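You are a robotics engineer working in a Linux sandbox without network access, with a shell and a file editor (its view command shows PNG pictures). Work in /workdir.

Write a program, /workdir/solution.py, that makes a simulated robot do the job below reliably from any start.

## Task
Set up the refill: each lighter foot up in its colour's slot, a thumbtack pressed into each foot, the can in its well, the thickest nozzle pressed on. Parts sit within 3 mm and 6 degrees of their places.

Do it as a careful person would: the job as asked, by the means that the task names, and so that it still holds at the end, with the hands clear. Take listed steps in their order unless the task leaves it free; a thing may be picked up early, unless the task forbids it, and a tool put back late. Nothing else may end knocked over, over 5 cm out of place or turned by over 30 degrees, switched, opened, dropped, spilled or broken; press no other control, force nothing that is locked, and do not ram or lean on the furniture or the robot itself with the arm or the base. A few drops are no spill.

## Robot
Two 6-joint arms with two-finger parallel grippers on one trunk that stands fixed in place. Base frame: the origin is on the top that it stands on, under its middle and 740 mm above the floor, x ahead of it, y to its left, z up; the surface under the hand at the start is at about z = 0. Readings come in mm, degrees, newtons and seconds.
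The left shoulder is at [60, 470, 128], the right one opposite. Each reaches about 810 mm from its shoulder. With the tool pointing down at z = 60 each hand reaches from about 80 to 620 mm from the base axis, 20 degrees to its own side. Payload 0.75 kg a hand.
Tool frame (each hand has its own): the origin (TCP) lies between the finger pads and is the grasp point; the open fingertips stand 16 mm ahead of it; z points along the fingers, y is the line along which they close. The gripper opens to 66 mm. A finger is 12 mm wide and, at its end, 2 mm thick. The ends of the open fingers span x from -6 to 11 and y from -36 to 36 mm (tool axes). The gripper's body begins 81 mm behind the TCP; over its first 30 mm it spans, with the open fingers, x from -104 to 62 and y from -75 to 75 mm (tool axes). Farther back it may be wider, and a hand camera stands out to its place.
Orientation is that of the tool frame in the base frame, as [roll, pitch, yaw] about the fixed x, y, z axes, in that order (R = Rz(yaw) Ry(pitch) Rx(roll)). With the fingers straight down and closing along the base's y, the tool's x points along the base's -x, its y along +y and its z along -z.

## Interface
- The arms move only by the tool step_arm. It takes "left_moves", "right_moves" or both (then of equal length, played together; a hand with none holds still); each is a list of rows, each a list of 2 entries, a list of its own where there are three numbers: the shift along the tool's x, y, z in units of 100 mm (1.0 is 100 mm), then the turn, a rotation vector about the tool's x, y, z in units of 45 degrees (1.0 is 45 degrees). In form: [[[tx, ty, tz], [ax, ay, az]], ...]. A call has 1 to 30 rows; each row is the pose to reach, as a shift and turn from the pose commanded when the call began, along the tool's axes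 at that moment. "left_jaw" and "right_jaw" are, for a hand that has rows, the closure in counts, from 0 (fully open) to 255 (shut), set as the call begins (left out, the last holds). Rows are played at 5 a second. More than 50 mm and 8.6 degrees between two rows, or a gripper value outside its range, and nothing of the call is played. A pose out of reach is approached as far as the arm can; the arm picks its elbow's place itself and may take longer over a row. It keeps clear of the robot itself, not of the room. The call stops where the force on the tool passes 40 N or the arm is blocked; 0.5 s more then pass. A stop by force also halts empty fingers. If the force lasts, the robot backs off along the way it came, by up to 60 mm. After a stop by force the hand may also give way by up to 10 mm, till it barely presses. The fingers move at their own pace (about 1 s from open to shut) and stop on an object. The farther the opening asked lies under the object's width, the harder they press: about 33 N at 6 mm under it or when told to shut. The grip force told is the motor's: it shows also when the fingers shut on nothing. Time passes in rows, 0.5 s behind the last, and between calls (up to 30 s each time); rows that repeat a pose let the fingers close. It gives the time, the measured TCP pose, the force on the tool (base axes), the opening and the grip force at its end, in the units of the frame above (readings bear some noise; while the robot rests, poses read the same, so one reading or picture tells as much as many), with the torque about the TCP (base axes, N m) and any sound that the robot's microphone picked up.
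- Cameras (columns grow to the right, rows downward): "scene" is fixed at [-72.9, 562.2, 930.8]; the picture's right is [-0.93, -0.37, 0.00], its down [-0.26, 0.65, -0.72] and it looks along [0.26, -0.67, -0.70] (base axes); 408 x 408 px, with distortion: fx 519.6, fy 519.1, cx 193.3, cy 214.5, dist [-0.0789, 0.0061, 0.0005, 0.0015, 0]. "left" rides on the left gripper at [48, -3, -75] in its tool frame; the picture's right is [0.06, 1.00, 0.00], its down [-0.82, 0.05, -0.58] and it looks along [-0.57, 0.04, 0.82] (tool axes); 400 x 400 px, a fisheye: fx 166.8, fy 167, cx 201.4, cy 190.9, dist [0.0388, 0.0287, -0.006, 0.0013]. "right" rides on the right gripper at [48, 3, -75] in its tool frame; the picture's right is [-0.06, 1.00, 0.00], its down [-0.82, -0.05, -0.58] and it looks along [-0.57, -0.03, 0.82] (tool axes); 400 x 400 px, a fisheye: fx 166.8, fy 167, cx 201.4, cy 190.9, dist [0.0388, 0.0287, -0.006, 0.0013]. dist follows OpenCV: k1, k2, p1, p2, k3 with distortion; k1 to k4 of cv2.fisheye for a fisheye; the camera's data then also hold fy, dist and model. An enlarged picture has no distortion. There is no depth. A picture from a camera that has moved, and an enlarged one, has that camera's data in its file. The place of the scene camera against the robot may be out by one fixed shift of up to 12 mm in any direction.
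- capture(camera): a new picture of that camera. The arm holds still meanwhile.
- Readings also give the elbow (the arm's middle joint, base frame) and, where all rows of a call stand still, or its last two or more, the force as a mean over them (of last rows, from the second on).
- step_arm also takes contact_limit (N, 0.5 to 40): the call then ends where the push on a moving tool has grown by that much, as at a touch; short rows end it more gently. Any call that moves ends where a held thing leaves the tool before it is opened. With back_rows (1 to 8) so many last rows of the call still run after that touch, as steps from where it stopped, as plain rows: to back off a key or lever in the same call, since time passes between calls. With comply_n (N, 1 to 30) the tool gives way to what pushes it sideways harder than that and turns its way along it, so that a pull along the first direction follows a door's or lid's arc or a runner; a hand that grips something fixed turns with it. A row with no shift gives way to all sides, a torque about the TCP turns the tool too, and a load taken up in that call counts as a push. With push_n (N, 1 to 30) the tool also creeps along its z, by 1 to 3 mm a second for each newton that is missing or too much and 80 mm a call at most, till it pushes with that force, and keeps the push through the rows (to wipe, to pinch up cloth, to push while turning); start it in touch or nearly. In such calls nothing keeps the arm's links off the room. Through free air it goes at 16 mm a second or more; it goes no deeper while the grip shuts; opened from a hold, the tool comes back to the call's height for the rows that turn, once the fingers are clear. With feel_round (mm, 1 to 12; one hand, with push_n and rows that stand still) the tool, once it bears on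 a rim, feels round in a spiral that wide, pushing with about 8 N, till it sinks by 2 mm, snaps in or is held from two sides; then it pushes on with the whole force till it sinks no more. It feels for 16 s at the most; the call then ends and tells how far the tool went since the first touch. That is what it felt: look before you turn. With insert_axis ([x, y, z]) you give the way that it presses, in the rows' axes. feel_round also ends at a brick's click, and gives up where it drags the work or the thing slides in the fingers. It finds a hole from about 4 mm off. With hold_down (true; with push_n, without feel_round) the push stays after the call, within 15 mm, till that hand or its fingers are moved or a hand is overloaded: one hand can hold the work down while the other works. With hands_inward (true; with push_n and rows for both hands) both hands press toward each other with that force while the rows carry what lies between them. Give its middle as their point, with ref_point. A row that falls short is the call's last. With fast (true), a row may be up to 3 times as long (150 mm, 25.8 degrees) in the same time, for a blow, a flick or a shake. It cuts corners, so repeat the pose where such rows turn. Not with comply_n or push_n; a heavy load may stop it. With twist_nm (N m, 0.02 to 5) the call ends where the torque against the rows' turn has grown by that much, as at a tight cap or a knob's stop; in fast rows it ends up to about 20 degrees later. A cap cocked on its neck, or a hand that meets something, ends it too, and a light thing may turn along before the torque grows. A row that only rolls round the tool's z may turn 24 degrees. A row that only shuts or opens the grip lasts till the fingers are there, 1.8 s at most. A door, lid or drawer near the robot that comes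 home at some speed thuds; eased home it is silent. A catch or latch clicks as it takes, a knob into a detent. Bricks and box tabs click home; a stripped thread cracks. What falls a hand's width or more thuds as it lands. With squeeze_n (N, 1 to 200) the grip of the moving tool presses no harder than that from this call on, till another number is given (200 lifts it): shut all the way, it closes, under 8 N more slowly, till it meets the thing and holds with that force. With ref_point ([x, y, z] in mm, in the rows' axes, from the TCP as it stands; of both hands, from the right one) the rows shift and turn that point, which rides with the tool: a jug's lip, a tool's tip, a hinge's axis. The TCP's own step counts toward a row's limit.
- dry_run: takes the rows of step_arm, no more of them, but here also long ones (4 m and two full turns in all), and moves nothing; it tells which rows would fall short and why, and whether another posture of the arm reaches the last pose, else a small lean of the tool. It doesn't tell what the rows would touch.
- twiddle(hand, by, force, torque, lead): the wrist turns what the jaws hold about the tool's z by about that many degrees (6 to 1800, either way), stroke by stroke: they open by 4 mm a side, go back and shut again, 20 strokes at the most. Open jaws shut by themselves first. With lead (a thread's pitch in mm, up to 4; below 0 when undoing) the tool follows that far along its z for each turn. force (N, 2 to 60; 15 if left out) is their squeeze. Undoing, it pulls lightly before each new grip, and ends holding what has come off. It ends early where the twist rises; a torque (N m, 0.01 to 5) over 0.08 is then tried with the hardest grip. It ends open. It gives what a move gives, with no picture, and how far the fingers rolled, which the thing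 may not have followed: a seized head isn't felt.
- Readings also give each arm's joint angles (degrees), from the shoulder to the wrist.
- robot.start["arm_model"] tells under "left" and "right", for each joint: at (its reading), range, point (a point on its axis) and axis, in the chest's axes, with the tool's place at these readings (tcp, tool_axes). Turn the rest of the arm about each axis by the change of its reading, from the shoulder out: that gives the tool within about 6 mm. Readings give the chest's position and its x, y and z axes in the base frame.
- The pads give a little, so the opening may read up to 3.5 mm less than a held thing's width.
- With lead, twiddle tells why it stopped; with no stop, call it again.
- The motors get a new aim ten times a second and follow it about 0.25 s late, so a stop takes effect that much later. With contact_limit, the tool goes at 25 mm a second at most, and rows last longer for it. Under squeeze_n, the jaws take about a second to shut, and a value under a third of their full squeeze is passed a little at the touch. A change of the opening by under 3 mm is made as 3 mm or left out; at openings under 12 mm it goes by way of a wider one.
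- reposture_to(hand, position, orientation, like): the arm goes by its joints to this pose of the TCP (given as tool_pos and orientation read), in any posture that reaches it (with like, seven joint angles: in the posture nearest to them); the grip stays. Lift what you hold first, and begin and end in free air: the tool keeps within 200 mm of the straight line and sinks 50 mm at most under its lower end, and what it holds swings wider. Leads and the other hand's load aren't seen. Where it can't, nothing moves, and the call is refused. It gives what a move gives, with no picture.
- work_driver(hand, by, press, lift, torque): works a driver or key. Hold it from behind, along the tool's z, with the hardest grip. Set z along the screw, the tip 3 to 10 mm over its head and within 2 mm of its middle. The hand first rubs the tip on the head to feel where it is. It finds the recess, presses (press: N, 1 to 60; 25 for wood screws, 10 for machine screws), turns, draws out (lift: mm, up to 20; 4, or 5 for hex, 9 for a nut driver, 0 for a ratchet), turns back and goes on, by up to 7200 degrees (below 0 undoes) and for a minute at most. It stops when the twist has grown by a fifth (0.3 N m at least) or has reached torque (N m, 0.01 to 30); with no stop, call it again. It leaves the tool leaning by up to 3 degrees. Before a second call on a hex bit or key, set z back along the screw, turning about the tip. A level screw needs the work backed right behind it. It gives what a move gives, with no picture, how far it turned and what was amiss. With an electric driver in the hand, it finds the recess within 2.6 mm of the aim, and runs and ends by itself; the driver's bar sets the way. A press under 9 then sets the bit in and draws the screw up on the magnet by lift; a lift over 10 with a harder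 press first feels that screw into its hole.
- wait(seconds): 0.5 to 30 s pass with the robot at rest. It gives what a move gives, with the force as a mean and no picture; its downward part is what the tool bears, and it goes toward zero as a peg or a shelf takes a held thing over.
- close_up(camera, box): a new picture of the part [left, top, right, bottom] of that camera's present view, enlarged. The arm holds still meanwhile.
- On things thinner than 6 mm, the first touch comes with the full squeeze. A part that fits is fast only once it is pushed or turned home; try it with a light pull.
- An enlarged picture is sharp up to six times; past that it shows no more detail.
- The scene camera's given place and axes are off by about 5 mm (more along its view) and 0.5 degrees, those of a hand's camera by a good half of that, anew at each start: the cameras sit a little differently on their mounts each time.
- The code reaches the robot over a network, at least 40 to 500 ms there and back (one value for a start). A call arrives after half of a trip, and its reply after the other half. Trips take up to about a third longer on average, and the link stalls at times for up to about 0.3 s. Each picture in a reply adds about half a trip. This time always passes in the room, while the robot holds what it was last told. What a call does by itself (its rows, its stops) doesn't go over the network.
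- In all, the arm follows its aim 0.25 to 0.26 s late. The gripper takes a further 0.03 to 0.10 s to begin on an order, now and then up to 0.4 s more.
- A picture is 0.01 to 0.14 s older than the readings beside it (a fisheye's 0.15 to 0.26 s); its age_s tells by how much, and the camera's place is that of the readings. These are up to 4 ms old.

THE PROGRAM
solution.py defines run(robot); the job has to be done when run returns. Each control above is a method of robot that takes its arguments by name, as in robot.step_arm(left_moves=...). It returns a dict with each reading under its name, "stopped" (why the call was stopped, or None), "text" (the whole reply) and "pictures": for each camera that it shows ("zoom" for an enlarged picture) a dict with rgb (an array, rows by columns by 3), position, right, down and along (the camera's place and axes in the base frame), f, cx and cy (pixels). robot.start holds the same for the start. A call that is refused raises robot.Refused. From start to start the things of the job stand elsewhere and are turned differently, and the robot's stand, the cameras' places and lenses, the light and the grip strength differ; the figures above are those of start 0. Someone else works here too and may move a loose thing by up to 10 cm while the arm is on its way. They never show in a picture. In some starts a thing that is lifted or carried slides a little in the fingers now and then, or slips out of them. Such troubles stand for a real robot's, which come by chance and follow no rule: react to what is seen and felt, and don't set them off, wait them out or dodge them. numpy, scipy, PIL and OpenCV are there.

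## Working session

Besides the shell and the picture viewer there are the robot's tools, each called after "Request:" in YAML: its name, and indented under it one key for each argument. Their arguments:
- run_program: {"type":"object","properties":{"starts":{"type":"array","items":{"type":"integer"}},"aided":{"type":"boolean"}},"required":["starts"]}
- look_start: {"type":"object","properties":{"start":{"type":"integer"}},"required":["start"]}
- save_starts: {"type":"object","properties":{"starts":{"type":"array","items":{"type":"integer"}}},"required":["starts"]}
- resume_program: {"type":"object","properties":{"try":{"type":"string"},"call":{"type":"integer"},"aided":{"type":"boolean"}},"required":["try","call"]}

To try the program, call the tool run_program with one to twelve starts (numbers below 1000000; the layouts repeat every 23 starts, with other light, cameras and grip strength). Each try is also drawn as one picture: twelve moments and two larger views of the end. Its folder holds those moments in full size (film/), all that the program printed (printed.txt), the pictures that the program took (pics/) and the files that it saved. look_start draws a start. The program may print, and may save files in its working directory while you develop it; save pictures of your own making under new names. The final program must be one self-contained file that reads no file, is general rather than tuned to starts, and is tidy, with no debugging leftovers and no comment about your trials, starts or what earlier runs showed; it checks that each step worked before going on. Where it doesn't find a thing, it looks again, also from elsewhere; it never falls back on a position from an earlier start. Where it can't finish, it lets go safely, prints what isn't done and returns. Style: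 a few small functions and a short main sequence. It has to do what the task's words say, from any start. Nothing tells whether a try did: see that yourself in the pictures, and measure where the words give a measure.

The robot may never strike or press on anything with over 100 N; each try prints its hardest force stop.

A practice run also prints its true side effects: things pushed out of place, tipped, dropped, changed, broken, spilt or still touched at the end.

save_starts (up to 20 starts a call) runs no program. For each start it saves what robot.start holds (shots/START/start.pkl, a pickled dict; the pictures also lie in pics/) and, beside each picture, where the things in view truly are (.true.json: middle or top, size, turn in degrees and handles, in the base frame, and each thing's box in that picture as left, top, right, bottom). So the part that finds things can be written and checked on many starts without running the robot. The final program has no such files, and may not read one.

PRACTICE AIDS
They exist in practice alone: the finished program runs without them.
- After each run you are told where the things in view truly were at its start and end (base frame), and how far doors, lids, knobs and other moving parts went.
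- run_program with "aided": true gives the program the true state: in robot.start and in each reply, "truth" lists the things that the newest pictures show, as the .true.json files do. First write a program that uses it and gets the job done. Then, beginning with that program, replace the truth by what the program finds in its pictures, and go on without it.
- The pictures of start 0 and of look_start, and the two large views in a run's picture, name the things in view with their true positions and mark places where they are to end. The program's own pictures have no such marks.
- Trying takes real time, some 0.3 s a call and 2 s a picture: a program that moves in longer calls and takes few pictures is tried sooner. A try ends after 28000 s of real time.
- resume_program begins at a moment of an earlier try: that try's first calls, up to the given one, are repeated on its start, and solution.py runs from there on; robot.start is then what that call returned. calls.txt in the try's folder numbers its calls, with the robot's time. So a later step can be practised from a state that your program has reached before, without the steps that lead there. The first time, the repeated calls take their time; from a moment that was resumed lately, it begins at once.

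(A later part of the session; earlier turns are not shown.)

View /workdir/runs/046_start83/film.png

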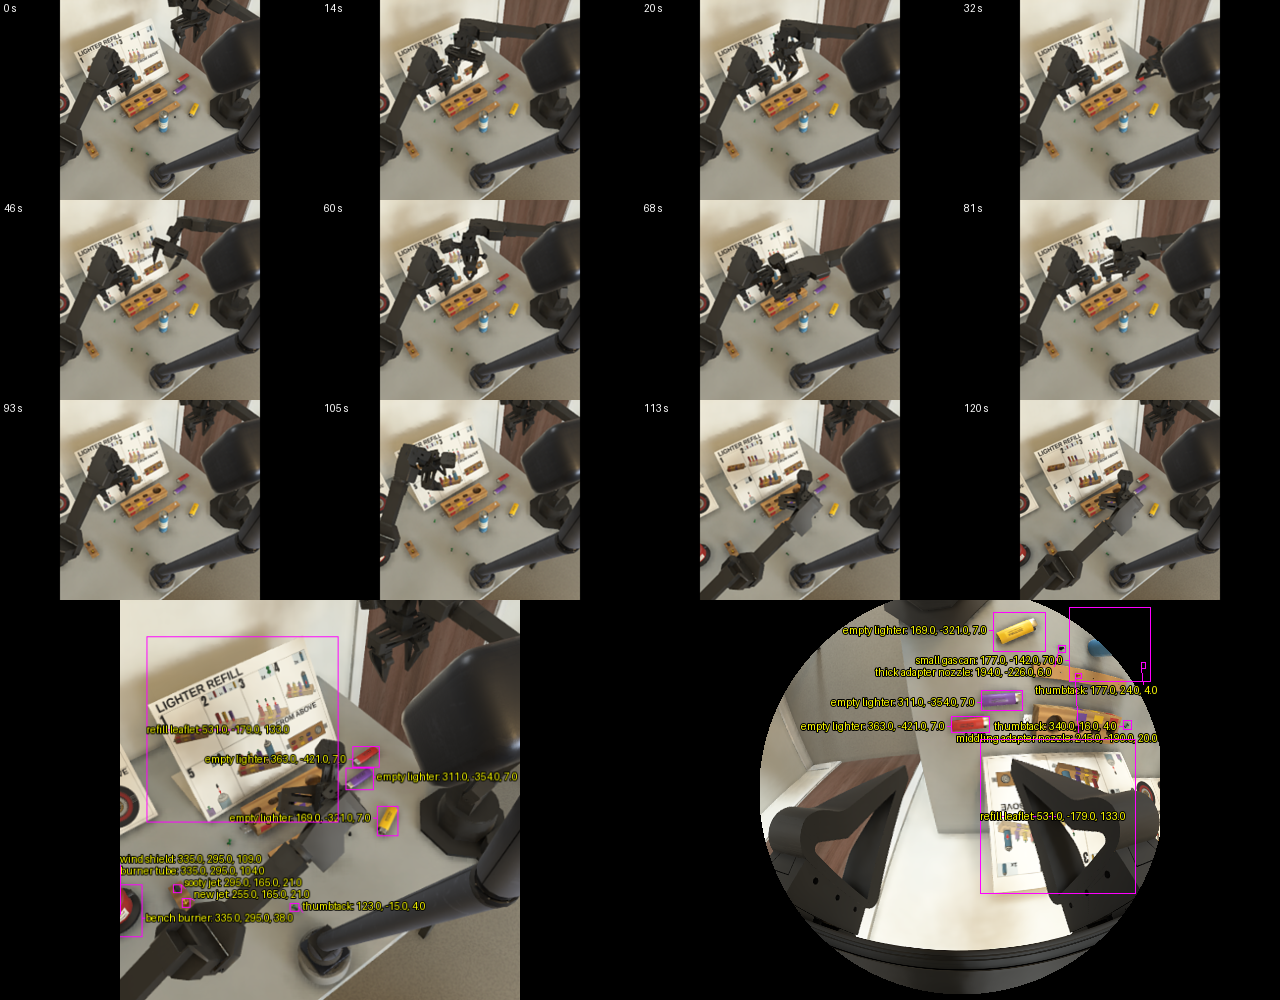

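```bash
cd /workdir && ls && wc -l src/* && cat build.sh && cat src/a_base.py src/c_hand.py
```

```text
__pycache__
an1.py
an10.py
an11.py
an12.py
an13.py
an14.py
an15.py
an16.py
an17.py
an18.py
an19.py
an2.py
an20.py
an21.py
an22.py
an23.py
an24.py
an25.py
an26.py
an27.py
an28.py
an3.py
an4.py
an5.py
an6.py
an7.py
an8.py
an9.py
build.sh
cache
cal0.py
cal1.py
core.py
d1.py
dev.py
e1.py
ed.py
ex
fin.py
g1.py
g2.py
lg.sh
lint.py
log.txt
mock.py
mont.py
off.py
pics
plot.py
runs
sh.py
shots
solution.py
src
start0
tmp
   77 src/a_base.py
  150 src/b_view.py
  231 src/c_hand.py
   94 src/d_rack.py
  137 src/e_shape.py
  112 src/f_room.py
  153 src/g_find.py
  148 src/h_bench.py
  308 src/i_grasp.py
  153 src/j_seat.py
   99 src/k_main.py
 1662 total
#!/bin/bash
# build.sh experiment.py -> solution.py = core + experiment
cd /workdir; cat src/[a-y]_*.py > core.py; cat core.py ex/util.py "$@" > solution.py
"""Sets up the lighter refill: lighters, thumbtacks, gas can and nozzle.

Both arms first calibrate themselves by looking at the rack. The hand cameras then find the loose parts. The right
hand carries each part to its place, while the left hand's camera watches from the side. Every part is pushed home and
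looked at again before the next one is fetched. Lengths are in mm, angles in degrees, forces in N.
"""
import contextlib
import functools
import itertools
from typing import NamedTuple

import cv2
import numpy as np
from scipy.ndimage import binary_fill_holes, gaussian_filter1d, map_coordinates
from scipy.optimize import least_squares
from scipy.spatial.transform import Rotation

X, Y, UP = np.eye(3)


class Trouble(Exception):
    """A step did not work."""


class NoWay(Trouble):
    """A hand has no free way to its goal."""


# ---------------------------------------------------------------- poses (4 x 4; mm, degrees)

def pose(place=(0, 0, 0), turn=(0, 0, 0)):
    result = np.eye(4)
    result[:3, :3] = cv2.Rodrigues(np.radians(np.array(turn, float)))[0]
    result[:3, 3] = place
    return result


def inverse(frame):
    return np.linalg.inv(frame)


def carry(frame, points):
    return np.asarray(points, float) @ frame[:3, :3].T + frame[:3, 3]


def gap(start, goal):
    """Shift and turn (base axes) that lead from one pose to another."""
    turn = Rotation.from_matrix(goal[:3, :3] @ start[:3, :3].T).as_rotvec(degrees=True)
    return np.r_[goal[:3, 3] - start[:3, 3], turn]


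def moved(frame, shift, turn=(0, 0, 0)):
    result = pose(turn=turn) @ frame
    result[:3, 3] = frame[:3, 3] + shift
    return result


def raised(frame, floor):
    return moved(frame, max(0, floor - frame[2, 3]) * UP)


def backed(tool, distance):
    """The tool drawn back, midway between straight up and along its fingers."""
    return moved(tool, distance * (UP - tool[:3, 2]) / 2)


def tool_pose(place, heading=0, lean=0, roll=0):
    """Fingers down, then leaning toward the heading; at roll 0 the camera is on the low side."""
    return pose(place, heading * UP) @ pose(turn=(180 - lean) * Y) @ pose(turn=roll * UP)


def bearing(vector):
    return np.degrees(np.arctan2(vector[1], vector[0]))


def length(vector):
    return np.linalg.norm(vector, axis=-1)


# ---------------------------------------------------------------- arms

JOINTS = [0, 1, 3, 4, 5, 6]
CAMERA_PLACE = {"left": (47.5, -2.9, -75.1), "right": (47.55, 2.85, -75.2)}
# What the readings don't tell: joint zeros, sag under gravity, the camera's seat.
FAULT_SPREAD = np.array([0.5, 1, 1, 3, 3, 3] + [1e-3, 1, 1, 1, 1, 1e-3] + [2.5] * 3 + [0.3] * 3)
PLAY = np.array([0.75, 1.8, 1.05, 1.5, 1.5, 1.8])  # enough to take up each joint's friction
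SHOULDER = (60, -470, 0)  # the foot of the right arm
PARKED = {"left": (395, 470, 260), "right": (320, -420, 300)}
TRAVEL_Z = 190
SIGHT = np.array([-0.2, 0, 0.9797])  # clear of the fingers and near the middle of the lens


def camera_pose(picture):
    result = pose(picture["position"])
    result[:3, :3] = Rotation.from_matrix(np.c_[picture["right"], picture["down"], picture["along"]]).as_matrix()
    return result


class Hand:
    """One arm with its gripper and camera. Its poses are true ones: readings put right by self.faults."""

    def __init__(self, robot, side):
        self.robot, self.side, self.reply, self.sounds = robot, side, robot.start, []
        model = robot.start["arm_model"][side]
        self.zero, self.limits, axes, points = (np.array(model[k])[JOINTS] for k in ("at", "range", "axis", "point"))
        self.axes = axes / length(axes)[:, None]
        self.home = self.read_pose()
        self.points = points + self.home[:3, 3] - model["tcp"]
        self.base, self.grey, self.resting = np.eye(4), None, True
        self.part = self.grasp = self.held = None  # the part that it holds, how it took it, its pose in the tool frame
        self.fisheye = robot.start["pictures"][side]
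        self.mount = inverse(self.home) @ camera_pose(self.fisheye)
        self.picture_shift = self.home[:3, :3] @ (self.mount[:3, 3] - CAMERA_PLACE[side])
        self.mount[:3, 3] = CAMERA_PLACE[side]
        self.faults = np.zeros(len(FAULT_SPREAD))

    def call(self, control, **arguments):
        self.reply = getattr(self.robot, control)(**arguments)
        self.sounds += [self.reply["heard"]] if self.reply.get("heard") else []
        return self.reply

    def read(self, name):
        return np.array(self.reply[f"{self.side}_{name}"])

    def read_pose(self):
        return pose(self.read("tool_pos"), Rotation.from_euler("xyz", self.read("orientation"), True).as_rotvec(True))

    def joints(self):
        return self.read("joint angles")[JOINTS]

    def chain(self, joints):
        """The tool's pose, and its shift and turn for a degree of each joint."""
        frame, axes, points = np.eye(4), [], []
        for axis, point, angle in zip(self.axes, self.points, joints - self.zero):
            axes.append(frame[:3, :3] @ axis)
            points.append(carry(frame, point))
            frame = frame @ pose(point, axis * angle) @ pose(-point)
        tool = frame @ self.home
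        return tool, np.c_[np.radians(np.cross(axes, tool[:3, 3] - points)), axes].T

    def correction(self, joints, faults=None):
        """Takes a pose as it is read to the true one, both in the robot's base frame."""
        faults = self.faults if faults is None else faults
        tool, rates = self.chain(joints)
        weight = -(rates[2] + np.cross(rates[3:].T, -100 * np.radians(tool[:3, 2]))[:, 2]) / np.radians(300)
        return self.chain(joints + faults[:6] + faults[6:12] * weight)[0] @ inverse(tool)

    def seat(self, faults=None):
        """The camera's true pose in the tool frame."""
        faults = self.faults if faults is None else faults
        return moved(self.mount, faults[12:15], faults[15:])

    def where(self):
        return self.base @ self.correction(self.joints()) @ self.read_pose()

    def solve(self, goal, spare=8):
        """Joint angles that bring the tool to the goal with degrees to spare, wrist and elbow bent; else None."""
        goal = inverse(self.base) @ goal
        wrist = carry(goal, [0, 0, -200]) - self.points[1]
        joints = np.array([bearing(wrist) * self.axes[0, 2], 0, 90, 0, 80, 0])
        for _ in range(40):
            tool, rates = self.chain(joints)
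            miss = gap(tool, goal)
            if length(miss) < 0.05:
                break
            step = np.linalg.solve(rates.T @ rates + 1e-3 * np.eye(6), rates.T @ miss)
            joints += step * min(1, 25 / np.abs(step).max())
        else:
            return None
        if joints[4] < 0:
            joints[3:] = joints[3] + 180, -joints[4], joints[5] + 180
        joints = (joints + 180) % 360 - 180
        lowest = np.maximum(self.limits[:, 0], [-180, -180, 36, -180, 14, -180])
        return joints if np.all((lowest + spare < joints) & (joints < self.limits[:, 1] - spare)) else None

    def reaches(self, goal):
        return all(self.solve(tool) is not None for tool in (goal, raised(goal, TRAVEL_Z)))

    def admits(self, goal):
        """Whether the robot finds that the arm keeps clear of its body at the goal."""
        return "no clear posture" not in self.robot.dry_run(**self.rows([gap(self.where(), goal)]))["text"]

    def rows(self, steps):
        """Shifts and turns (base axes), each counted from where the hand is now, as the robot takes them."""
        axes = (self.base @ self.read_pose())[:3, :3]
        return {f"{self.side}_moves": [[(s[:3] @ axes / 100).tolist(), (s[3:] @ axes / 45).tolist()] for s in steps]}

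    def play(self, steps, **options):
        stopped = self.call("step_arm", **self.rows(steps), **options)["stopped"]
        if stopped and "left the tool" in stopped:
            raise Trouble(f"the {self.side} hand has lost its hold")
        return stopped

    def follow(self, path):
        for first in range(0, len(path), 24):
            here = self.where() if first == 0 else path[first - 1]
            if self.play([gap(here, p) for p in path[first:first + 24]]):
                raise Trouble(f"the {self.side} arm was stopped: {self.reply['stopped']}")

    def move(self, goal, pace=1.0):
        """Goes straight to the goal."""
        here = self.where()
        way = gap(here, goal)
        self.follow([moved(here, s * way[:3], s * way[3:]) for s in eased(way, pace)])

    def route(self, goal, floor):
        """Poses that lead to the goal by the joints, with the tool raised to the floor."""
        start, end = self.joints(), self.solve(goal, 1)
        if end is None:
            raise Trouble(f"the {self.side} arm can't reach {goal[:3, 3].round()}")
        coarse = [self.base @ self.chain(q)[0] for q in np.linspace(start, end, 9)]
        way = sum(np.abs(gap(a, b)) for a, b in zip(coarse, coarse[1:]))
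        ends = gap(coarse[0], self.where()), gap(coarse[-1], goal)
        path = []
        for share in eased(way, 1.0):
            rest = (1 - share) * ends[0] + share * ends[1]
            tool = self.base @ self.chain(start + share * (end - start))[0]
            path.append(raised(moved(tool, rest[:3], rest[3:]), floor))
        return path

    def cross(self, goal, floor):
        """Rises to the floor and crosses at that height or more, till it is over the goal."""
        if self.where()[2, 3] < floor:
            self.move(raised(self.where(), floor))
        self.follow(self.route(goal, floor))

    def parked(self):
        return self.base @ tool_pose(PARKED[self.side])

    def close_in(self, goal, tolerance, tip=(0, 0, 0), tries=6):
        """Comes down to the goal again and again, every joint moving one way so that its friction is the same
        each time, till the tip (tool frame) is within the tolerance of its place."""
        way = gap(self.where(), goal)
        if length(way[:3]) > 10 or length(way[3:]) > 3:
            self.move(moved(goal, 6 * UP), 0.6)
        rates = self.chain(self.joints())[1]
        back = -rates @ (np.copysign(PLAY, np.linalg.solve(rates, np.r_[-UP, 0, 0, 0]))) + np.r_[4 * UP, 0, 0, 0]
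        for attempt in range(tries):
            way = gap(self.where(), goal) * (1 if attempt < 2 else 0.6)
            self.play([(way + back) * share for share in (0.3, 0.7, 1)]
                      + [way + back * share ** 2 for share in np.linspace(1, 0, 17)])
            miss = carry(goal, tip) - carry(self.where(), tip)
            if length(miss * [1, 1, 0.5]) < tolerance:
                break

    def push(self, goal, force):
        """Goes down to the goal and beyond, till it meets the force or something snaps home. Gives the height left."""
        rest = np.clip(self.read("contact_force")[2], 0, 5)
        for _ in range(40):
            way = gap(self.where(), goal)
            step = np.r_[way[:2] / 2 * (length(way[:2]) > 0.7), np.clip(way[2] / 4, -5, -1.5), 0, 0, 0]
            stopped = self.play([step / 2, step]) or self.reply.get("heard")
            if stopped or self.read("contact_force")[2] - rest > force or gap(self.where(), goal)[2] > 4:
                break
        return -gap(self.where(), goal)[2]

    def ease_off(self):
        """Takes back what it still presses down with."""
        for _ in range(12):
            if self.read("contact_force")[2] < 7:
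                break
            self.play([np.r_[self.read("contact_force")[2] / 8 * UP, 0, 0, 0]] * 2)

    def feel_in(self, force):
        """Feels round for the way in, pushing down with the force."""
        self.play([np.zeros(6)] * 5, push_n=force, feel_round=3, insert_axis=(-self.read_pose()[2, :3]).tolist())

    def wait(self, seconds):
        self.call("wait", seconds=seconds)

    def jaws(self, opening):
        if abs(opening - self.read("width")) > 1:
            self.play([np.zeros(6)] * 3, **{f"{self.side}_jaw": int(np.clip(255 * (1 - opening / 66), 0, 255))})

    def grip(self, gently):
        """Shuts the fingers with their whole force, perhaps gently at first."""
        for squeeze in (6, 200, 200, 200)[not gently:]:
            self.play([np.zeros(6)] * 6, squeeze_n=squeeze, **{f"{self.side}_jaw": 255})
            if squeeze == 200 and self.read("gripper_force") > 15:
                break

    def facing(self, point, distance, tool):
        """The pose, turned like the tool, whose camera has the point at that distance."""
        return moved(tool, point - tool[:3, 3]) @ pose(-distance * SIGHT - self.mount[:3, 3])

    def look(self, point, radius):
        """An enlarged picture of what lies within the radius of the point."""
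        eye, lens = carry(inverse(self.where() @ self.seat()), point), self.fisheye
        angle = np.arctan2(length(eye[:2]), eye[2])
        reach = lens["f"] * angle * np.polyval(np.r_[lens["dist"][::-1], 1], angle ** 2)
        offset = min(reach, 140) * eye[:2] / length(eye[:2])
        widest = (np.sqrt(2 * 180 ** 2 - np.ptp(np.abs(offset)) ** 2) - np.abs(offset).sum()) / 2
        half = np.clip(lens["f"] * np.arctan2(radius, length(eye)), 25, widest)
        middle = offset + [lens["cx"], lens["cy"]]
        box = np.r_[middle - half, middle + half].tolist()
        picture = self.robot.close_up(camera=self.side, box=box)["pictures"]["zoom"]
        read = moved(camera_pose(picture), -self.picture_shift) @ inverse(self.mount)
        view = View(picture, self.base @ self.correction(self.joints()) @ read @ self.seat())
        view.joints, view.read, view.scale = self.joints(), read, length(eye) / picture["f"]
        view.grey = table_grey(view) if self.grey is None else self.grey
        view.covers = [carry(self.where(), finger) for finger in fingers(self.read("width"))]
        return view


def eased(way, pace):
    """Shares of a way, row by row, that start and end gently."""
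    rows = int(2 + max(length(way[:3]) / 24, length(way[3:]) / 4.5) / pace)
    return (1 - np.cos(np.pi * np.arange(1, rows + 1) / rows)) / 2
```

```bash
cd /workdir && cat src/d_rack.py src/f_room.py
```

```text
# ---------------------------------------------------------------- the rack, and calibration on it
# From here on the origin lies on the table under the rack's middle, x away from the robot, y to the left.

RACK_TOP, RACK_FLOOR = 36, 6
PATCH_X, SLOT_X, SLOT_YS, WELL = -22, 6, (-10, 40, 90), (0, -75)
COLOURS = ("red", "yellow", "purple")
PATCH_EDGES = np.concatenate([polygon_edges(rectangle(PATCH_X, y, RACK_TOP + 0.5, 18, 28), 3) for y in SLOT_YS])
RACK_EDGES = np.concatenate([PATCH_EDGES, polygon_edges(rectangle(-0.1, 0, RACK_TOP, 71.7, 229.5), 5),
                             polygon_edges(rectangle(-110.1, 0, 14, 29.8, 249.6), 8)])


def table_grey(view):
    pixels = view.rgb.reshape(-1, 3).astype(float)
    dull = (np.ptp(pixels, axis=1) < 0.35 * pixels.max(1)) & (pixels.max(1) > 60)
    return np.median(pixels[dull], 0)


def patch_rows(view):
    """Poses of the rack that would explain three coloured patches in a row."""
    spots = [[o.mean(0) for o in blobs(view, coloured(view, c), RACK_TOP, 280, 750)] for c in COLOURS]
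    for row in itertools.product(*spots):
        left, middle, right = sorted(row, key=lambda spot: -spot[1])
        if abs(length(left - right) - 100) < 14 and length(left + right - 2 * middle) < 10:
            yield pose(middle, (bearing(left - right) - 90) * UP) @ pose((-PATCH_X, -SLOT_YS[1], -RACK_TOP))


def sight_rack(view, guesses):
    """The rack's pose as this view has it, with a weight for its six values; None if it isn't seen well."""
    best, best_share = None, 0.6
    for rack in guesses:
        for edges, tilt, reaches in ((PATCH_EDGES, 0.7, (8, 6, 4)), (RACK_EDGES, 4, (8, 6, 4, 3, 2))):
            rack, doubt, share = fit_edges([view], rack, [20, 20, 20, tilt, tilt, 4], lambda *_: edges, reaches)
        if share > best_share:
            doubt += np.diag([0.25, 0.25, 0.25, 0.05, 0.05, 0.05]) ** 2
            best, best_share = (rack, inverse(np.linalg.cholesky(doubt))), share
    return best


def calibrate(hand, sightings):
    """Finds the arm's faults and its base's pose that agree best with its sightings of the rack."""
    spread = np.r_[FAULT_SPREAD, 50, 50, 0.5, 1]

    def base(v):
        return pose(v[-4:-1], v[-1] * UP)

    def misses(v):
        for view, seen, weight in sightings:
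            camera = base(v) @ hand.correction(view.joints, v[:-4]) @ view.read @ hand.seat(v[:-4])
            yield from weight @ gap(np.eye(4), camera @ seen)
    usual = np.r_[0 * hand.faults, hand.base[:2, 3], 0, 0]
    now = np.r_[hand.faults, hand.base[:3, 3], bearing(hand.base[:, 0])]
    values = least_squares(lambda v: np.r_[list(misses(v)), (v - usual) / spread], now,
                           x_scale=spread, loss="soft_l1", f_scale=2, ftol=1e-4).x
    hand.faults, hand.base = values[:-4], base(values)


def slot_colours(views):
    """The colours of the patches beside the slots."""
    @functools.cache
    def shown(colour, y):
        patch = rectangle(PATCH_X, y, RACK_TOP, 14, 24)
        return sum(np.sum(coloured(view, colour) & view.painted([patch])) for view in views)
    return max(itertools.permutations(COLOURS), key=lambda order: sum(map(shown, order, SLOT_YS)))


FIRST_LOOK = (330, -170, 0)  # the middle of the bench in the robot's frame: the first, wide looks for the rack go here
# Heading, lean, roll and distance of the looks at the rack.
RACK_LOOKS = {
    "right": [(0, -10, 0, 290), (0, 0, 60, 290), (0, 0, 100, 280), (45, 20, 130, 290), (60, 40, 60, 300),
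              (60, 20, 0, 270), (90, 25, -40, 280), (45, 20, -120, 280), (0, 0, -50, 280), (-30, 25, -30, 280),
              (-60, 20, 30, 280), (0, 15, 0, 260), (0, 38, 0, 300)],
    "left": [(-80, 35, 0, 310), (-80, 40, 60, 320), (-50, 35, 0, 310), (-40, 45, 40, 350), (-80, 35, -60, 310),
             (-90, 45, 0, 340), (-80, 50, -130, 330), (-110, 45, 0, 360)]}


def learn_arm(hand):
    """Looks at the rack from many sides and calibrates the arm on it."""
    middle, sightings = np.array([-30, 0, 30]), []
    for heading, lean, roll, distance in RACK_LOOKS[hand.side]:
        goal = hand.facing(middle, distance, tool_pose(middle, heading, lean, roll))
        if not hand.reaches(goal):
            continue
        hand.cross(goal, TRAVEL_Z)
        hand.wait(1)
        view = hand.look(middle, 130 if sightings else 220)
        found = sight_rack(view, [np.eye(4), *patch_rows(view)])
        if found:
            sightings.append((view, inverse(view.camera) @ found[0], found[1]))
            calibrate(hand, sightings)
    if len(sightings) < 4:
        raise Trouble(f"the {hand.side} hand doesn't see the rack")
    hand.grey = np.median([view.grey for view, _, _ in sightings], 0)


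# ---------------------------------------------------------------- room to move

class Box:
    """An obstacle: a box in a frame, with rounded edges."""

    def __init__(self, low, high, frame=np.eye(4), rounding=0):
        self.corners, self.rounding = carry(frame, block(low, high)), rounding
        self.into = inverse(frame @ pose(np.add(low, high) / 2))
        self.half = np.subtract(high, low) / 2 - rounding

    def distance(self, points):
        beyond = np.abs(carry(self.into, points)) - self.half
        return length(np.maximum(beyond, 0)) + np.minimum(beyond.max(-1), 0) - self.rounding


TABLE = Box((-900, -900, -99), (900, 900, -5))
RACK = [Box((-36, -115, -20), (36, 115, RACK_TOP)),  # the block with the slots and the well
        Box((-125, -125, -20), (-95, 125, 14))]  # the strip for the nozzles
BRACKETS = Box((-10, -134, -20), (10, 134, 2))
OTHER_NOZZLES = Box((-115, -110, 0), (-105, -20, 28))
NEXT_BENCH = [Box((-250, 395, -20), (400, 900, 175)), Box((140, 270, -20), (400, 900, 270))]
ANYWHERE = Box((-330, -400, -20), (140, 330, 145))  # where the can may stand while it hasn't been found
OPEN_AIR = {"right": (-90, -60, 220), "left": (-90, 260, 220)}
GRIPPER_BODY = [block((-40, -76, -105), (30, 76, -75)), block((30, -22, -97), (62, 22, -73)),
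                block((-104, -25, -120), (-40, 25, -88)), block((-118, -25, -140), (-40, 25, -120)),
                block((-38, -38, -240), (38, 38, -105))]


def post(frame, radius, height):
    """An eight-sided post."""
    return [Box((-radius, -0.42 * radius, -20), (radius, 0.42 * radius, height), frame @ pose(turn=turn * UP))
            for turn in (0, 45, 90, 135)]


def fingers(opening):
    """The two fingers in the tool frame."""
    finger = np.array([(x, y, z) for z, xs, ys in ((16.7, (-1.2, 8.9), (0, 1.4)), (-25, (-21, 20), (3.8, 23)),
                                                   (-50, (-28, 28), (6, 28))) for x in xs for y in ys])
    return [(finger + opening / 2 * Y) * [1, side, 1] for side in (1, -1)]


def skin(pieces, shares=(0, 0.05, 0.12, 0.22, 0.35, 0.5, 0.67, 0.84, 1)):
    """Points along the lines between each piece's corners."""
    lines = np.array([pair for piece in pieces for pair in itertools.combinations(piece, 2)])
    return np.concatenate([lines[:, 0] + share * (lines[:, 1] - lines[:, 0]) for share in shares])


@functools.cache
def gripper(opening):
    tips = [finger[first:first + 8] for finger in fingers(opening) for first in (0, 4)]
    return np.unique(skin(tips + GRIPPER_BODY).round(1), axis=0)


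def room(tool, points, obstacles):
    """The room that points of the tool frame have, less a margin that grows with the distance from the fingertips."""
    margins = 0.08 * length(points - [4, 0, 12])
    points = carry(tool, points)
    return min((box.distance(points) - margins).min() for box in obstacles)


def in_well(points):
    return length(points[..., :2] - WELL) < 23


def in_sight(eye, point, obstacles):
    ray = np.linspace(eye, point, 60)[:-2]
    blocked = np.any([box.distance(ray) < 0 for box in obstacles], 0)
    return not np.any(blocked & ~(in_well(point) & (length(ray[:, :2] - point[:2]) < 6)))


def best_floor(hand, goal, obstacles, points):
    """The lowest height at which the hand can cross to the goal with ease, and the room that it then has."""
    rooms = {}
    for floor in range(70, 340, 30):
        if floor > TRAVEL_Z and any(hand.solve(raised(end, floor), -5) is None for end in (hand.where(), goal)):
            break
        path = hand.route(goal, floor)
        rooms[floor] = min(room(tool, points, obstacles) for tool in path[::2] + path[-1:])
        if rooms[floor] > 15:
            break
    return max(rooms.items(), key=lambda item: item[1])


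def travel(hand, goal, obstacles, points):
    """Goes up, across and down to the goal. Where there is no room to turn on the way, it turns in the open."""
    stops = [goal]
    if best_floor(hand, goal, obstacles, points)[1] < min(8, room(goal, points, obstacles) - 1):
        detour = [moved(tool, OPEN_AIR[hand.side] - tool[:3, 3]) for tool in (hand.where(), goal)]
        stops = [stop for stop in detour if hand.solve(stop) is not None] + stops
    for stop in stops:
        floor, spare = best_floor(hand, stop, obstacles, points)
        if spare < -3:
            raise NoWay(f"the {hand.side} hand has no free way to {stop[:3, 3].round()}")
        hand.cross(stop, floor)
    hand.move(goal)


def viewpoint(hand, point, distance, obstacles, slant):
    """A free pose from which the hand's camera sees the point, about so many degrees from straight above."""
    here, points = hand.where(), gripper(66)
    goals = [hand.facing(point, distance, tool_pose(point, heading, lean, roll)) for heading in range(0, 360, 30)
             for lean in (0, 12, 25, 40) for roll in (0, 90, 180, 270) if lean or not roll]

    def cost(goal):
        return abs(np.degrees(np.arccos(-goal[2, :3] @ SIGHT)) - slant) + 0.1 * length(gap(here, goal)[3:])
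    for goal in sorted(goals, key=cost):
        if (in_sight(carry(goal, hand.mount[:3, 3]), point, obstacles) and room(goal, points, obstacles) > 15
                and hand.reaches(goal)):
            return goal
    return None
```

```bash
cd /workdir && cat src/h_bench.py src/i_grasp.py
```

```text
# ---------------------------------------------------------------- the bench, and what lies where on it

STATIONS = [(*WELL, 45)] + [(x, y, 45) for row, y in enumerate((-250, -90, 70, 230))
                            for x in (55, -95, -245)[::(-1) ** row]]
SURVEYS = [((0, 0, 0), 0), ((-50, 60, 0), 15), ((40, -60, 0), 30)]  # shift of the stations, slant of the looks
FAR_SIDE = leaflet_box(pose(60 * X), 260)  # the hands keep out of this till the leaflet has been found
SLOTS = Box((-10, -30, 0), (22, 110, 60))
HOLES = [SLOTS, Box((-21, -96, 0), (21, -54, 30))]  # their shadows look like the nozzle


class Bench:
    """The two hands, the parts of the job and all else that is in their way."""

    def __init__(self, robot):
        self.right, self.left = Hand(robot, "right"), Hand(robot, "left")
        self.lighters = [Part(LIGHTERS, colour, (SLOT_X, y, RACK_FLOOR + 81)) for colour, y in zip(COLOURS, SLOT_YS)]
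        self.tacks = [Part(TACKS, "green", (0, 0, 0), lighter) for lighter in self.lighters]
        self.can = Part(CANS, "blue", (*WELL, RACK_FLOOR + 127.3))
        self.nozzle = Part(NOZZLES, "black", (0, 0, 6.7), self.can)
        self.parts = [*self.lighters, *self.tacks, self.can, self.nozzle]
        self.furniture, self.leaflet = [OTHER_NOZZLES, *NEXT_BENCH], FAR_SIDE
        self.missed = []  # tool poses in which a grasp has failed

    def obstacles(self, *but):
        return [TABLE, *RACK, *self.furniture, self.leaflet,
                *(part.box() for part in self.parts if part.frame is not None and part not in but)]

    def go(self, hand, goal):
        """Brings the hand, and the part that it may hold, to the goal."""
        part, points = hand.part, gripper(float(hand.read("width")))
        if part:
            points = np.r_[points, skin([part.box(hand.held).corners])]
        hand.resting = False
        travel(hand, goal, self.obstacles(part) + [ANYWHERE] * (self.can.frame is None), points)

    def rest(self, hand):
        if not hand.resting:
            self.go(hand, hand.parked())
            hand.resting = True

    def use(self, hand):
        """Takes the other hand out of this one's way."""
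        self.rest(self.left if hand is self.right else self.right)

    def look(self, point, distance, radius, slant=0):
        """A picture of the point by the handier hand; None if neither gets there."""
        for hand in (self.right, self.left)[::1 if point[1] < 170 else -1]:
            goal = viewpoint(hand, point, distance, self.obstacles(), slant)
            if goal is not None:
                self.use(hand)
                hand.jaws(66)
                with contextlib.suppress(NoWay):
                    self.go(hand, goal)
                    hand.wait(1)
                    return hand.look(point, radius)
        return None

    def sightings(self, part, views):
        """Where the views may show the part, each pose with its score, the likeliest first."""
        others = [other for other in self.parts if other.frame is not None and other is not part]
        for view in views:
            view.covers += [self.leaflet.corners] + [other.box(grow=3 * (part.kind in (other.kind, NOZZLES))).corners
                                                     for other in others if other.seated]
        taken = [*self.furniture[1:], *(other.box(grow=4 * (part.kind is NOZZLES)) for other in others)]
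        taken += HOLES * (part.kind is NOZZLES)
        fits = [fit for view in views for fit in spot(view, part)
                if all(box.distance(part.middle(fit[0])) > 0 for box in taken)]
        return sorted(fits, key=lambda fit: -fit[1])


def map_bench(bench, views):
    """Notes what stays where it is: the leaflet, other things in the way, the colours of the slots."""
    bench.leaflet = find_leaflet(views) or FAR_SIDE
    bench.furniture += find_clutter(views, (bench.leaflet, *RACK))
    for lighter, colour in zip(bench.lighters, slot_colours(views)):
        lighter.colour = colour


def survey(bench, shift, slant):
    """Looks over the whole bench and notes for each loose part where it may be."""
    loose = [part for part in (bench.can, *bench.lighters, *bench.tacks, bench.nozzle) if not part.seated]
    for part in loose:
        part.frame = None
    views = [view for view in (bench.look(np.add(station, shift), 270, 130, slant) for station in STATIONS) if view]
    if bench.leaflet is FAR_SIDE:
        map_bench(bench, views)
    for part in loose:
        part.hints = []
        for frame, score in bench.sightings(part, views):
            new = all(length(part.middle(frame) - part.middle(hint)) > 15 for hint in part.hints)
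            if new and (score > 0.4 or part.kind is CANS):
                part.hints.append(frame)
        if part.kind is CANS:
            confirm(bench, part)
        elif part.hints:
            part.frame = part.hints[0]


def refit(views, part, frame, spread):
    """The part's pose near the frame, and how well it is seen."""
    kind = part.kind
    if kind is CANS and standing(frame) and spread[4] < 1:
        frame, share = fit_can(views, frame, spread)
        return frame, share + 0.25
    masks = [mask_of(view, part.colour) for view in views]
    if kind is TACKS and len(views) == 2 and not part.seated:
        frame = find_pin(views, masks, kind, frame)
    else:
        frame = fit_masks(views, masks, kind, frame, spread)
    if len(views) == 2:
        frame = fit_silhouette(views, kind, frame, spread, (6, 4, 3, 2))
    return frame, agreement(views, masks, kind, frame)


def close_look(bench, part, frame):
    """The part as a close look at the frame shows it, with its score."""
    slant = 35 if part.kind is CANS and standing(frame) else 0
    view = bench.look(part.middle(frame), part.kind.near + 20, 30 + np.ptp(part.kind.ends) / 2, slant)
    return (bench.sightings(part, [view] if view else []) + [(frame, 0)])[0]


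def confirm(bench, part):
    """Takes close looks at the places where the part may be, till one of them shows it."""
    while part.hints:
        hint, part.frame = part.hints.pop(0), None
        frame, score = close_look(bench, part, hint)
        if score > 0.4 and (length(part.middle(frame) - part.middle(hint)) > 25 or standing(frame) != standing(hint)):
            frame, score = close_look(bench, part, frame)
        if part.kind is CANS and score > 0.4 and standing(frame):
            view = bench.look(frame[:3, 3], 190, 45, 25)
            frame, score = refit([view], part, frame, (10, 10, 0, 0, 0, 0)) if view else (frame, 0)
        if score > (0.5 if in_well(part.middle(frame)) else 0.66):
            part.frame, part.hints = frame, [frame]
            return True
    part.frame = None
    return False


def find(bench, part):
    for shift, slant in SURVEYS:
        if confirm(bench, part):
            return
        survey(bench, shift, slant)
    if not confirm(bench, part):
        part.tries += 3
        raise Trouble(f"the {part.name} is nowhere to be seen")


# ---------------------------------------------------------------- choosing a grasp

PAD = np.array([(x, 0, 16.7 - back) for back in np.arange(0, 40, 0.5)
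                for x in np.linspace(-1.2 - 0.475 * back, 8.9 + 0.266 * back, 15)])
SPARE_SPOTS = np.array([(x, y, 0) for x in range(-260, 70, 20) for y in range(-280, 260, 20)], float)
WORK_ZONE = Box((-160, -140, -20), (300, 300, 300))  # what the hands need round the rack


class Grasp(NamedTuple):
    hand: Hand
    held: np.ndarray  # the part in the tool frame
    opening: float


def pinch(point, depth, heading=0, lean=0, roll=0):
    """The tool pose with the point amid the pads and their lowest corner by the depth under it."""
    pad = carry(tool_pose(point, heading, lean, roll), PAD)
    middle = pad[np.abs(pad[:, 2] - pad[:, 2].min() - depth) < 0.6].mean(0)
    return tool_pose(2 * point - middle, heading, lean, roll)


def handy_grasps(part, frame, hand):
    """Ways to take the part by the end that goes up, the handiest first."""
    point = carry(frame, part.kind.grip * UP)
    if standing(frame):
        headings = sorted(range(-180, 180, 20), key=abs)
        tools = [pinch(point, 4.5, heading, lean) for lean in part.kind.leans for heading in headings]
    else:
        depth = point[2] - part.level(frame)
        tools = [pinch(point, depth, bearing(-frame[:3, 2]), lean, 180) for lean in (40, 30, 20, 10, 0)]
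    return [Grasp(hand, inverse(tool) @ frame, 2 * part.kind.half[1] + slack) for slack in (15, 7) for tool in tools]


def odd_grasps(part, hands):
    """Ways to take the part from all sides, also off the pads' middle or with one finger higher.
    Each comes with its drawback, in millimetres of room."""
    kind, frame = part.kind, part.frame
    span = 4.5 if standing(frame) or np.ptp(kind.ends) < 30 else 28
    for turn, lean, roll in itertools.product(range(0, 360, 15), (0, 8, 15, 23, 32, 42, 55), (0, 180)):
        heading = bearing(-frame[:3, 2]) + turn
        ahead, across = pose(turn=heading * UP)[:3, :2].T
        askew = min(abs(across @ frame[:3, 2]), 1)
        width = 2 * kind.half[1] * np.sqrt(1 - askew ** 2) + np.ptp(kind.ends) * askew
        if width > 50 or roll and not lean:
            continue
        if standing(frame):
            point, depth = carry(frame, kind.grip * UP), 4.5
        else:
            point = part.middle() * askew + part.centre(frame) * (1 - askew)
            depth = point[2] - part.level(frame)
        tool = pinch(point, depth, heading, lean, roll)
        for hand, slack, shift, tilt in itertools.product(hands, (15, 7), (0, 1, -1), (0, 1, -1)):
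            rise = abs(tilt) * 0.1 * (width + slack)
            aimed = pose(point + shift * span * ahead + rise * UP, 12 * tilt * ahead) @ pose(-point) @ tool
            drawback = 1.2 * askew + lean / 50 + 0.9 * (abs(shift) + abs(tilt) + (slack < 10)) + 1.5 * hands.index(hand)
            yield drawback, Grasp(hand, inverse(aimed) @ frame, width + slack)


def look_point(part, frame):
    return frame[:3, 3] if part.kind is CANS and standing(frame) else part.centre(frame)


def hover_pose(part, frame, grasp):
    """From here, turned as for the grasp, the hand takes its last look."""
    return grasp.hand.facing(look_point(part, frame), min(part.kind.near, 190), frame @ inverse(grasp.held))


def workable(part, frame, grasp, obstacles, least=1):
    """The room that the hand has to look at the part in this frame and come down on it; None if that is too little."""
    hand, points, rooms = grasp.hand, gripper(round(grasp.opening)), []
    tool, hover = frame @ inverse(grasp.held), hover_pose(part, frame, grasp)
    for stop in (tool, backed(tool, 20), backed(tool, 45), hover):
        rooms.append(room(stop, points, obstacles))
        if rooms[-1] <= least:
            return None
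    seen = in_sight(carry(hover, hand.mount[:3, 3]), look_point(part, frame), obstacles)
    return min(rooms) if seen and hand.reaches(tool) and hand.reaches(hover) else None


def catches(tool, opening):
    """Whether the fingertips would come down beside a bracket and shut against it."""
    tips = carry(tool, [[(x, y, 16.7) for x in (-1.2, 3.8, 8.9)] for y in np.linspace(-0.5, 0.5, 9) * opening])
    inside = np.where(tips[..., 2] < 3.5, -BRACKETS.distance(tips * [1, 1, 0] - 9 * UP), -9)
    return inside.max() > -1.5 and inside[[0, -1]].max() < 2


def admitted(bench, frame, grasp):
    """Whether the grasp is free to shut, hasn't failed here before, and the robot itself has nothing against it."""
    tool = frame @ inverse(grasp.held)
    return (not catches(tool, grasp.opening) and all(length(gap(tool, missed)) > 5 for missed in bench.missed)
            and grasp.hand.admits(moved(tool, -6 * UP)))


def seating(bench, part, held, slope=0.2, spare=-2):
    """The part's goal, turned about its axis so that the right hand can bring it there with room to spare; else None.
    Over another part the fingers have to slope down."""
    goals = [part.goal() @ pose(turn=turn * UP) for turn in range(0, 360, 180 if part.kind is LIGHTERS else 15)]
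    tools = [goal @ inverse(held) for goal in goals]
    if tools[0][2, 0] > 0.1 or abs(tools[0][2, 1]) > 0.3 or part.base and tools[0][2, 2] > -slope:
        return None
    points, obstacles = gripper(2 * part.kind.half[1] + 15), bench.obstacles(part, part.base)
    for tool in sorted(tools, key=lambda tool: abs(bearing(tool[:3, 2] - tool[:3, 0])))[:7]:
        if room(tool, points, obstacles) > spare and bench.right.reaches(tool):
            return tool @ held
    return None


def final_grasp(bench, part):
    """A grasp in which the right hand can take the part straight to its place."""
    obstacles = bench.obstacles(part)
    for grasp in handy_grasps(part, part.frame, bench.right):
        if (workable(part, part.frame, grasp, obstacles) and seating(bench, part, grasp.held, 0.3, 1) is not None
                and admitted(bench, part.frame, grasp)):
            return grasp
    return None


def easiest_grasp(bench, part, *but):
    """The grasp by either hand that has the most room for its drawback, and the measure of that."""
    obstacles = [box for box in bench.obstacles(part, *but) if box.distance(part.middle()) < 330]
    best, best_ease = None, -14
    for drawback, grasp in sorted(odd_grasps(part, [bench.right, bench.left]), key=lambda way: way[0]):
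        least = max(best_ease + drawback + 0.2, -8)
        spare = workable(part, part.frame, grasp, obstacles, least) if least < 4 else None
        if spare is not None and admitted(bench, part.frame, grasp):
            best, best_ease = grasp, min(spare, 4) - drawback
    return best, best_ease


def laid(part, grasp, middle, heading):
    """The part on the table at that spot. What stands on its head is tipped, so that it falls over."""
    place = part.frame
    if place[2, 2] < -0.7:
        tool = place @ inverse(grasp.held)
        place = moved(place, 0, np.copysign(50, tool[2, 0] - 0.1) * tool[:3, 1])
    place = moved(place, 0, (heading - (45 if standing(place) else bearing(-place[:3, 2]))) * UP)
    return moved(place, (middle - part.middle(place)) * [1, 1, 0] - part.level(place) * UP)


def spare_spots(bench, part, obstacles):
    """Free spots on the table, the best first: for the can far from the work, for the others near by."""
    free = np.min([box.distance(SPARE_SPOTS + 5 * UP) for box in obstacles if box is not TABLE], 0)
    if part.kind is CANS and standing(part.frame):
        costs = -np.minimum(free, 3 * WORK_ZONE.distance(SPARE_SPOTS))
    else:
        away = length(SPARE_SPOTS - part.middle())
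        costs = np.maximum(away, 200 - 2 * away) - 20 * np.minimum(free - np.ptp(part.kind.ends) / 2 - 30, 0)
        costs += 200 * (length(SPARE_SPOTS - carry(bench.right.base, SHOULDER)) < 240)
        costs += 200 * (SPARE_SPOTS[:, 0] < -230) + 2 * np.maximum(0, -150 - SPARE_SPOTS[:, 1])  # toward the edges
        costs += sum(300 * (length(SPARE_SPOTS - spot) < 45) for spot in part.laid_at)
    return [SPARE_SPOTS[index] for index in np.argsort(costs) if free[index] > 12]


def spare_place(bench, part, grasp):
    """A free place to which the hand can take the part, and from which the right hand can take it on."""
    obstacles = bench.obstacles(part)
    later = obstacles + [lighter.box(lighter.goal(), 14) for lighter in bench.lighters]
    spots = spare_spots(bench, part, later)
    for onward, headings in ((0, (45, 0, 90, -45)), (0, (135, 180)), (4, (135, 180, 0, -45, -135, -90))):
        for middle, heading in itertools.product(spots, headings):
            place = laid(part, grasp, middle, heading)
            then = handy_grasps(part, place, bench.right)[onward]
            if (workable(part, place, then, later) and workable(part, place, grasp, obstacles, -1) is not None
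                    and admitted(bench, place, grasp) and admitted(bench, place, then)):
                return place
    return part.frame


# ---------------------------------------------------------------- picking up and putting down

def holding(hand, part):
    low, high = part.kind.widths
    return low < hand.read("width") < high


def last_look(bench, part, grasp):
    """Hovers over the part and finds it once more. Gives the line of sight, scaled to a rise of 1."""
    hand, kind, frame = grasp.hand, part.kind, part.frame
    hand.jaws(66)
    bench.go(hand, hover_pose(part, frame, grasp))
    hand.wait(1)
    upright_can = kind is CANS and standing(frame)
    view = hand.look(look_point(part, frame), 45 if upright_can else 12 + np.ptp(kind.ends) / 2)
    found, score = refit([view], part, frame, (10, 10, 0, 0, 0, 0) if abs(frame[2, 2]) > 0.7 else ON_TABLE)
    rival = 0 if upright_can else max([0] + [fit[1] for fit in bench.sightings(part, [view])])
    cramped = room(found @ inverse(grasp.held), gripper(round(grasp.opening)), bench.obstacles(part)) < -11
    if score < max(0.65, rival - 0.04) or length(gap(frame, found)) > 15 or cramped:
        raise Trouble(f"the {part.name} isn't as it was")
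    part.frame, part.hints = found, [found]
    sight = view.camera[:3, 3] - look_point(part, found)
    return sight / sight[2]


def touch_down(part, grasp, sight):
    """Lowers the open fingers round the lying part till they touch.
    The part lies where the line of sight meets that level."""
    hand = grasp.hand
    for _ in range(3):
        tool = part.frame @ inverse(grasp.held)
        hand.close_in(moved(tool, 5 * UP), 0.8 if grasp.opening < 32 else 1.5)
        shift = hand.push(tool, 3.5) * sight
        part.frame = moved(part.frame, shift)
        miss = (gap(hand.where(), tool)[:3] + shift) @ np.cross(tool[:3, 1], UP)
        if abs(miss) < 2 * part.kind.leeway or shift[2] < -3:
            break
    hand.ease_off()


def lift(part, grasp):
    hand = grasp.hand
    hand.part, hand.grasp = part, grasp
    hand.held = moved(grasp.held, (inverse(hand.where()) @ part.frame - grasp.held)[:3, 3] * [1, 0, 1])
    if holding(hand, part):
        hand.move(backed(hand.where(), 48), 0.5)
    if not holding(hand, part):
        raise Trouble(f"the {part.name} isn't in the hand")


def pick(bench, part, grasp):
    hand = grasp.hand
    bench.use(hand)
    bench.missed.append(part.frame @ inverse(grasp.held))
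    sight = last_look(bench, part, grasp)
    tool, upright = part.frame @ inverse(grasp.held), standing(part.frame)
    hand.jaws(grasp.opening)
    hand.move(backed(tool, 45), 0.6)
    hand.move(backed(tool, 13), 0.25)
    if upright:
        hand.close_in(tool, 2 * part.kind.leeway)
    else:
        touch_down(part, grasp, sight)
    hand.grip(gently=upright and part.kind is NOZZLES)
    lift(part, grasp)
    bench.missed.pop()


def fish(bench, part):
    """Takes the part by its head from the well's floor.
    The fingers get that deep only by sliding down the rim as they shut."""
    hand, mouth = bench.right, np.array([*WELL, RACK_TOP - 3])
    slant = 1.5 * np.cross(carry(part.frame, (part.kind.ends[1] - 2) * UP) - mouth, UP)
    tool = moved(tool_pose(mouth, (bearing(part.frame[:3, 2]) + 90) % 180 - 90), 0, slant) @ pose((-3.5, 0, 7))
    hand.jaws(18)
    bench.go(hand, moved(tool, 45 * UP))
    hand.close_in(moved(tool, 14 * UP), 0.5)
    for opening in (18, 14.6, 11.2, 7.8):
        hand.jaws(opening)
        hand.push(moved(hand.where(), -6 * UP), 9)
    hand.grip(gently=False)
    hand.ease_off()
    lift(part, Grasp(hand, inverse(tool) @ part.frame, 18))


def release(hand, width):
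    """Opens the fingers a little and draws them back."""
    hand.ease_off()
    hand.jaws(min(width + 16, 66))
    hand.part = None
    hand.move(backed(hand.where(), 40), 0.6)


def put_down(bench, hand):
    part, grasp = hand.part, hand.grasp
    bench.use(hand)
    place = spare_place(bench, part, grasp)
    tool = place @ inverse(grasp.held)
    bench.go(hand, moved(tool, 30 * UP))
    hand.move(moved(tool, 10 * UP), 0.6)
    hand.push(tool, 3)
    part.frame, part.hints = place, [place]
    part.laid_at.append(part.middle())
    release(hand, hand.read("width"))


def neighbours(bench, part):
    loose = [other for other in bench.parts if other is not part and other.frame is not None and not other.seated]
    return [other for other in loose if other.box().distance(part.middle()) < 100]


def clear_away(bench, part):
    """Lays the part on a free place, or else a neighbour that leaves the hand too little room."""
    bench.rest(bench.left)
    if part.kind is TACKS and in_well(part.middle()):
        fish(bench, part)
        return put_down(bench, bench.right)
    bench.rest(bench.right)
    grasp, ease = easiest_grasp(bench, part)
    for other in neighbours(bench, part) if ease < 0 else ():
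        if min(easiest_grasp(bench, part, other)[1], easiest_grasp(bench, other)[1]) > ease + 1.5:
            return confirm(bench, other) and clear_away(bench, other)
    if grasp is None:
        raise Trouble(f"the {part.name} can't be gripped")
    pick(bench, part, grasp)
    return put_down(bench, grasp.hand)


def fetch(bench, part):
    """Takes the part into the right hand. Where it lies awkwardly, it is laid elsewhere first."""
    for _ in range(4):
        find(bench, part)
        bench.use(bench.right)
        grasp = final_grasp(bench, part)
        if grasp:
            return pick(bench, part, grasp)
        clear_away(bench, part)
    raise Trouble(f"the {part.name} lies awkwardly")
```

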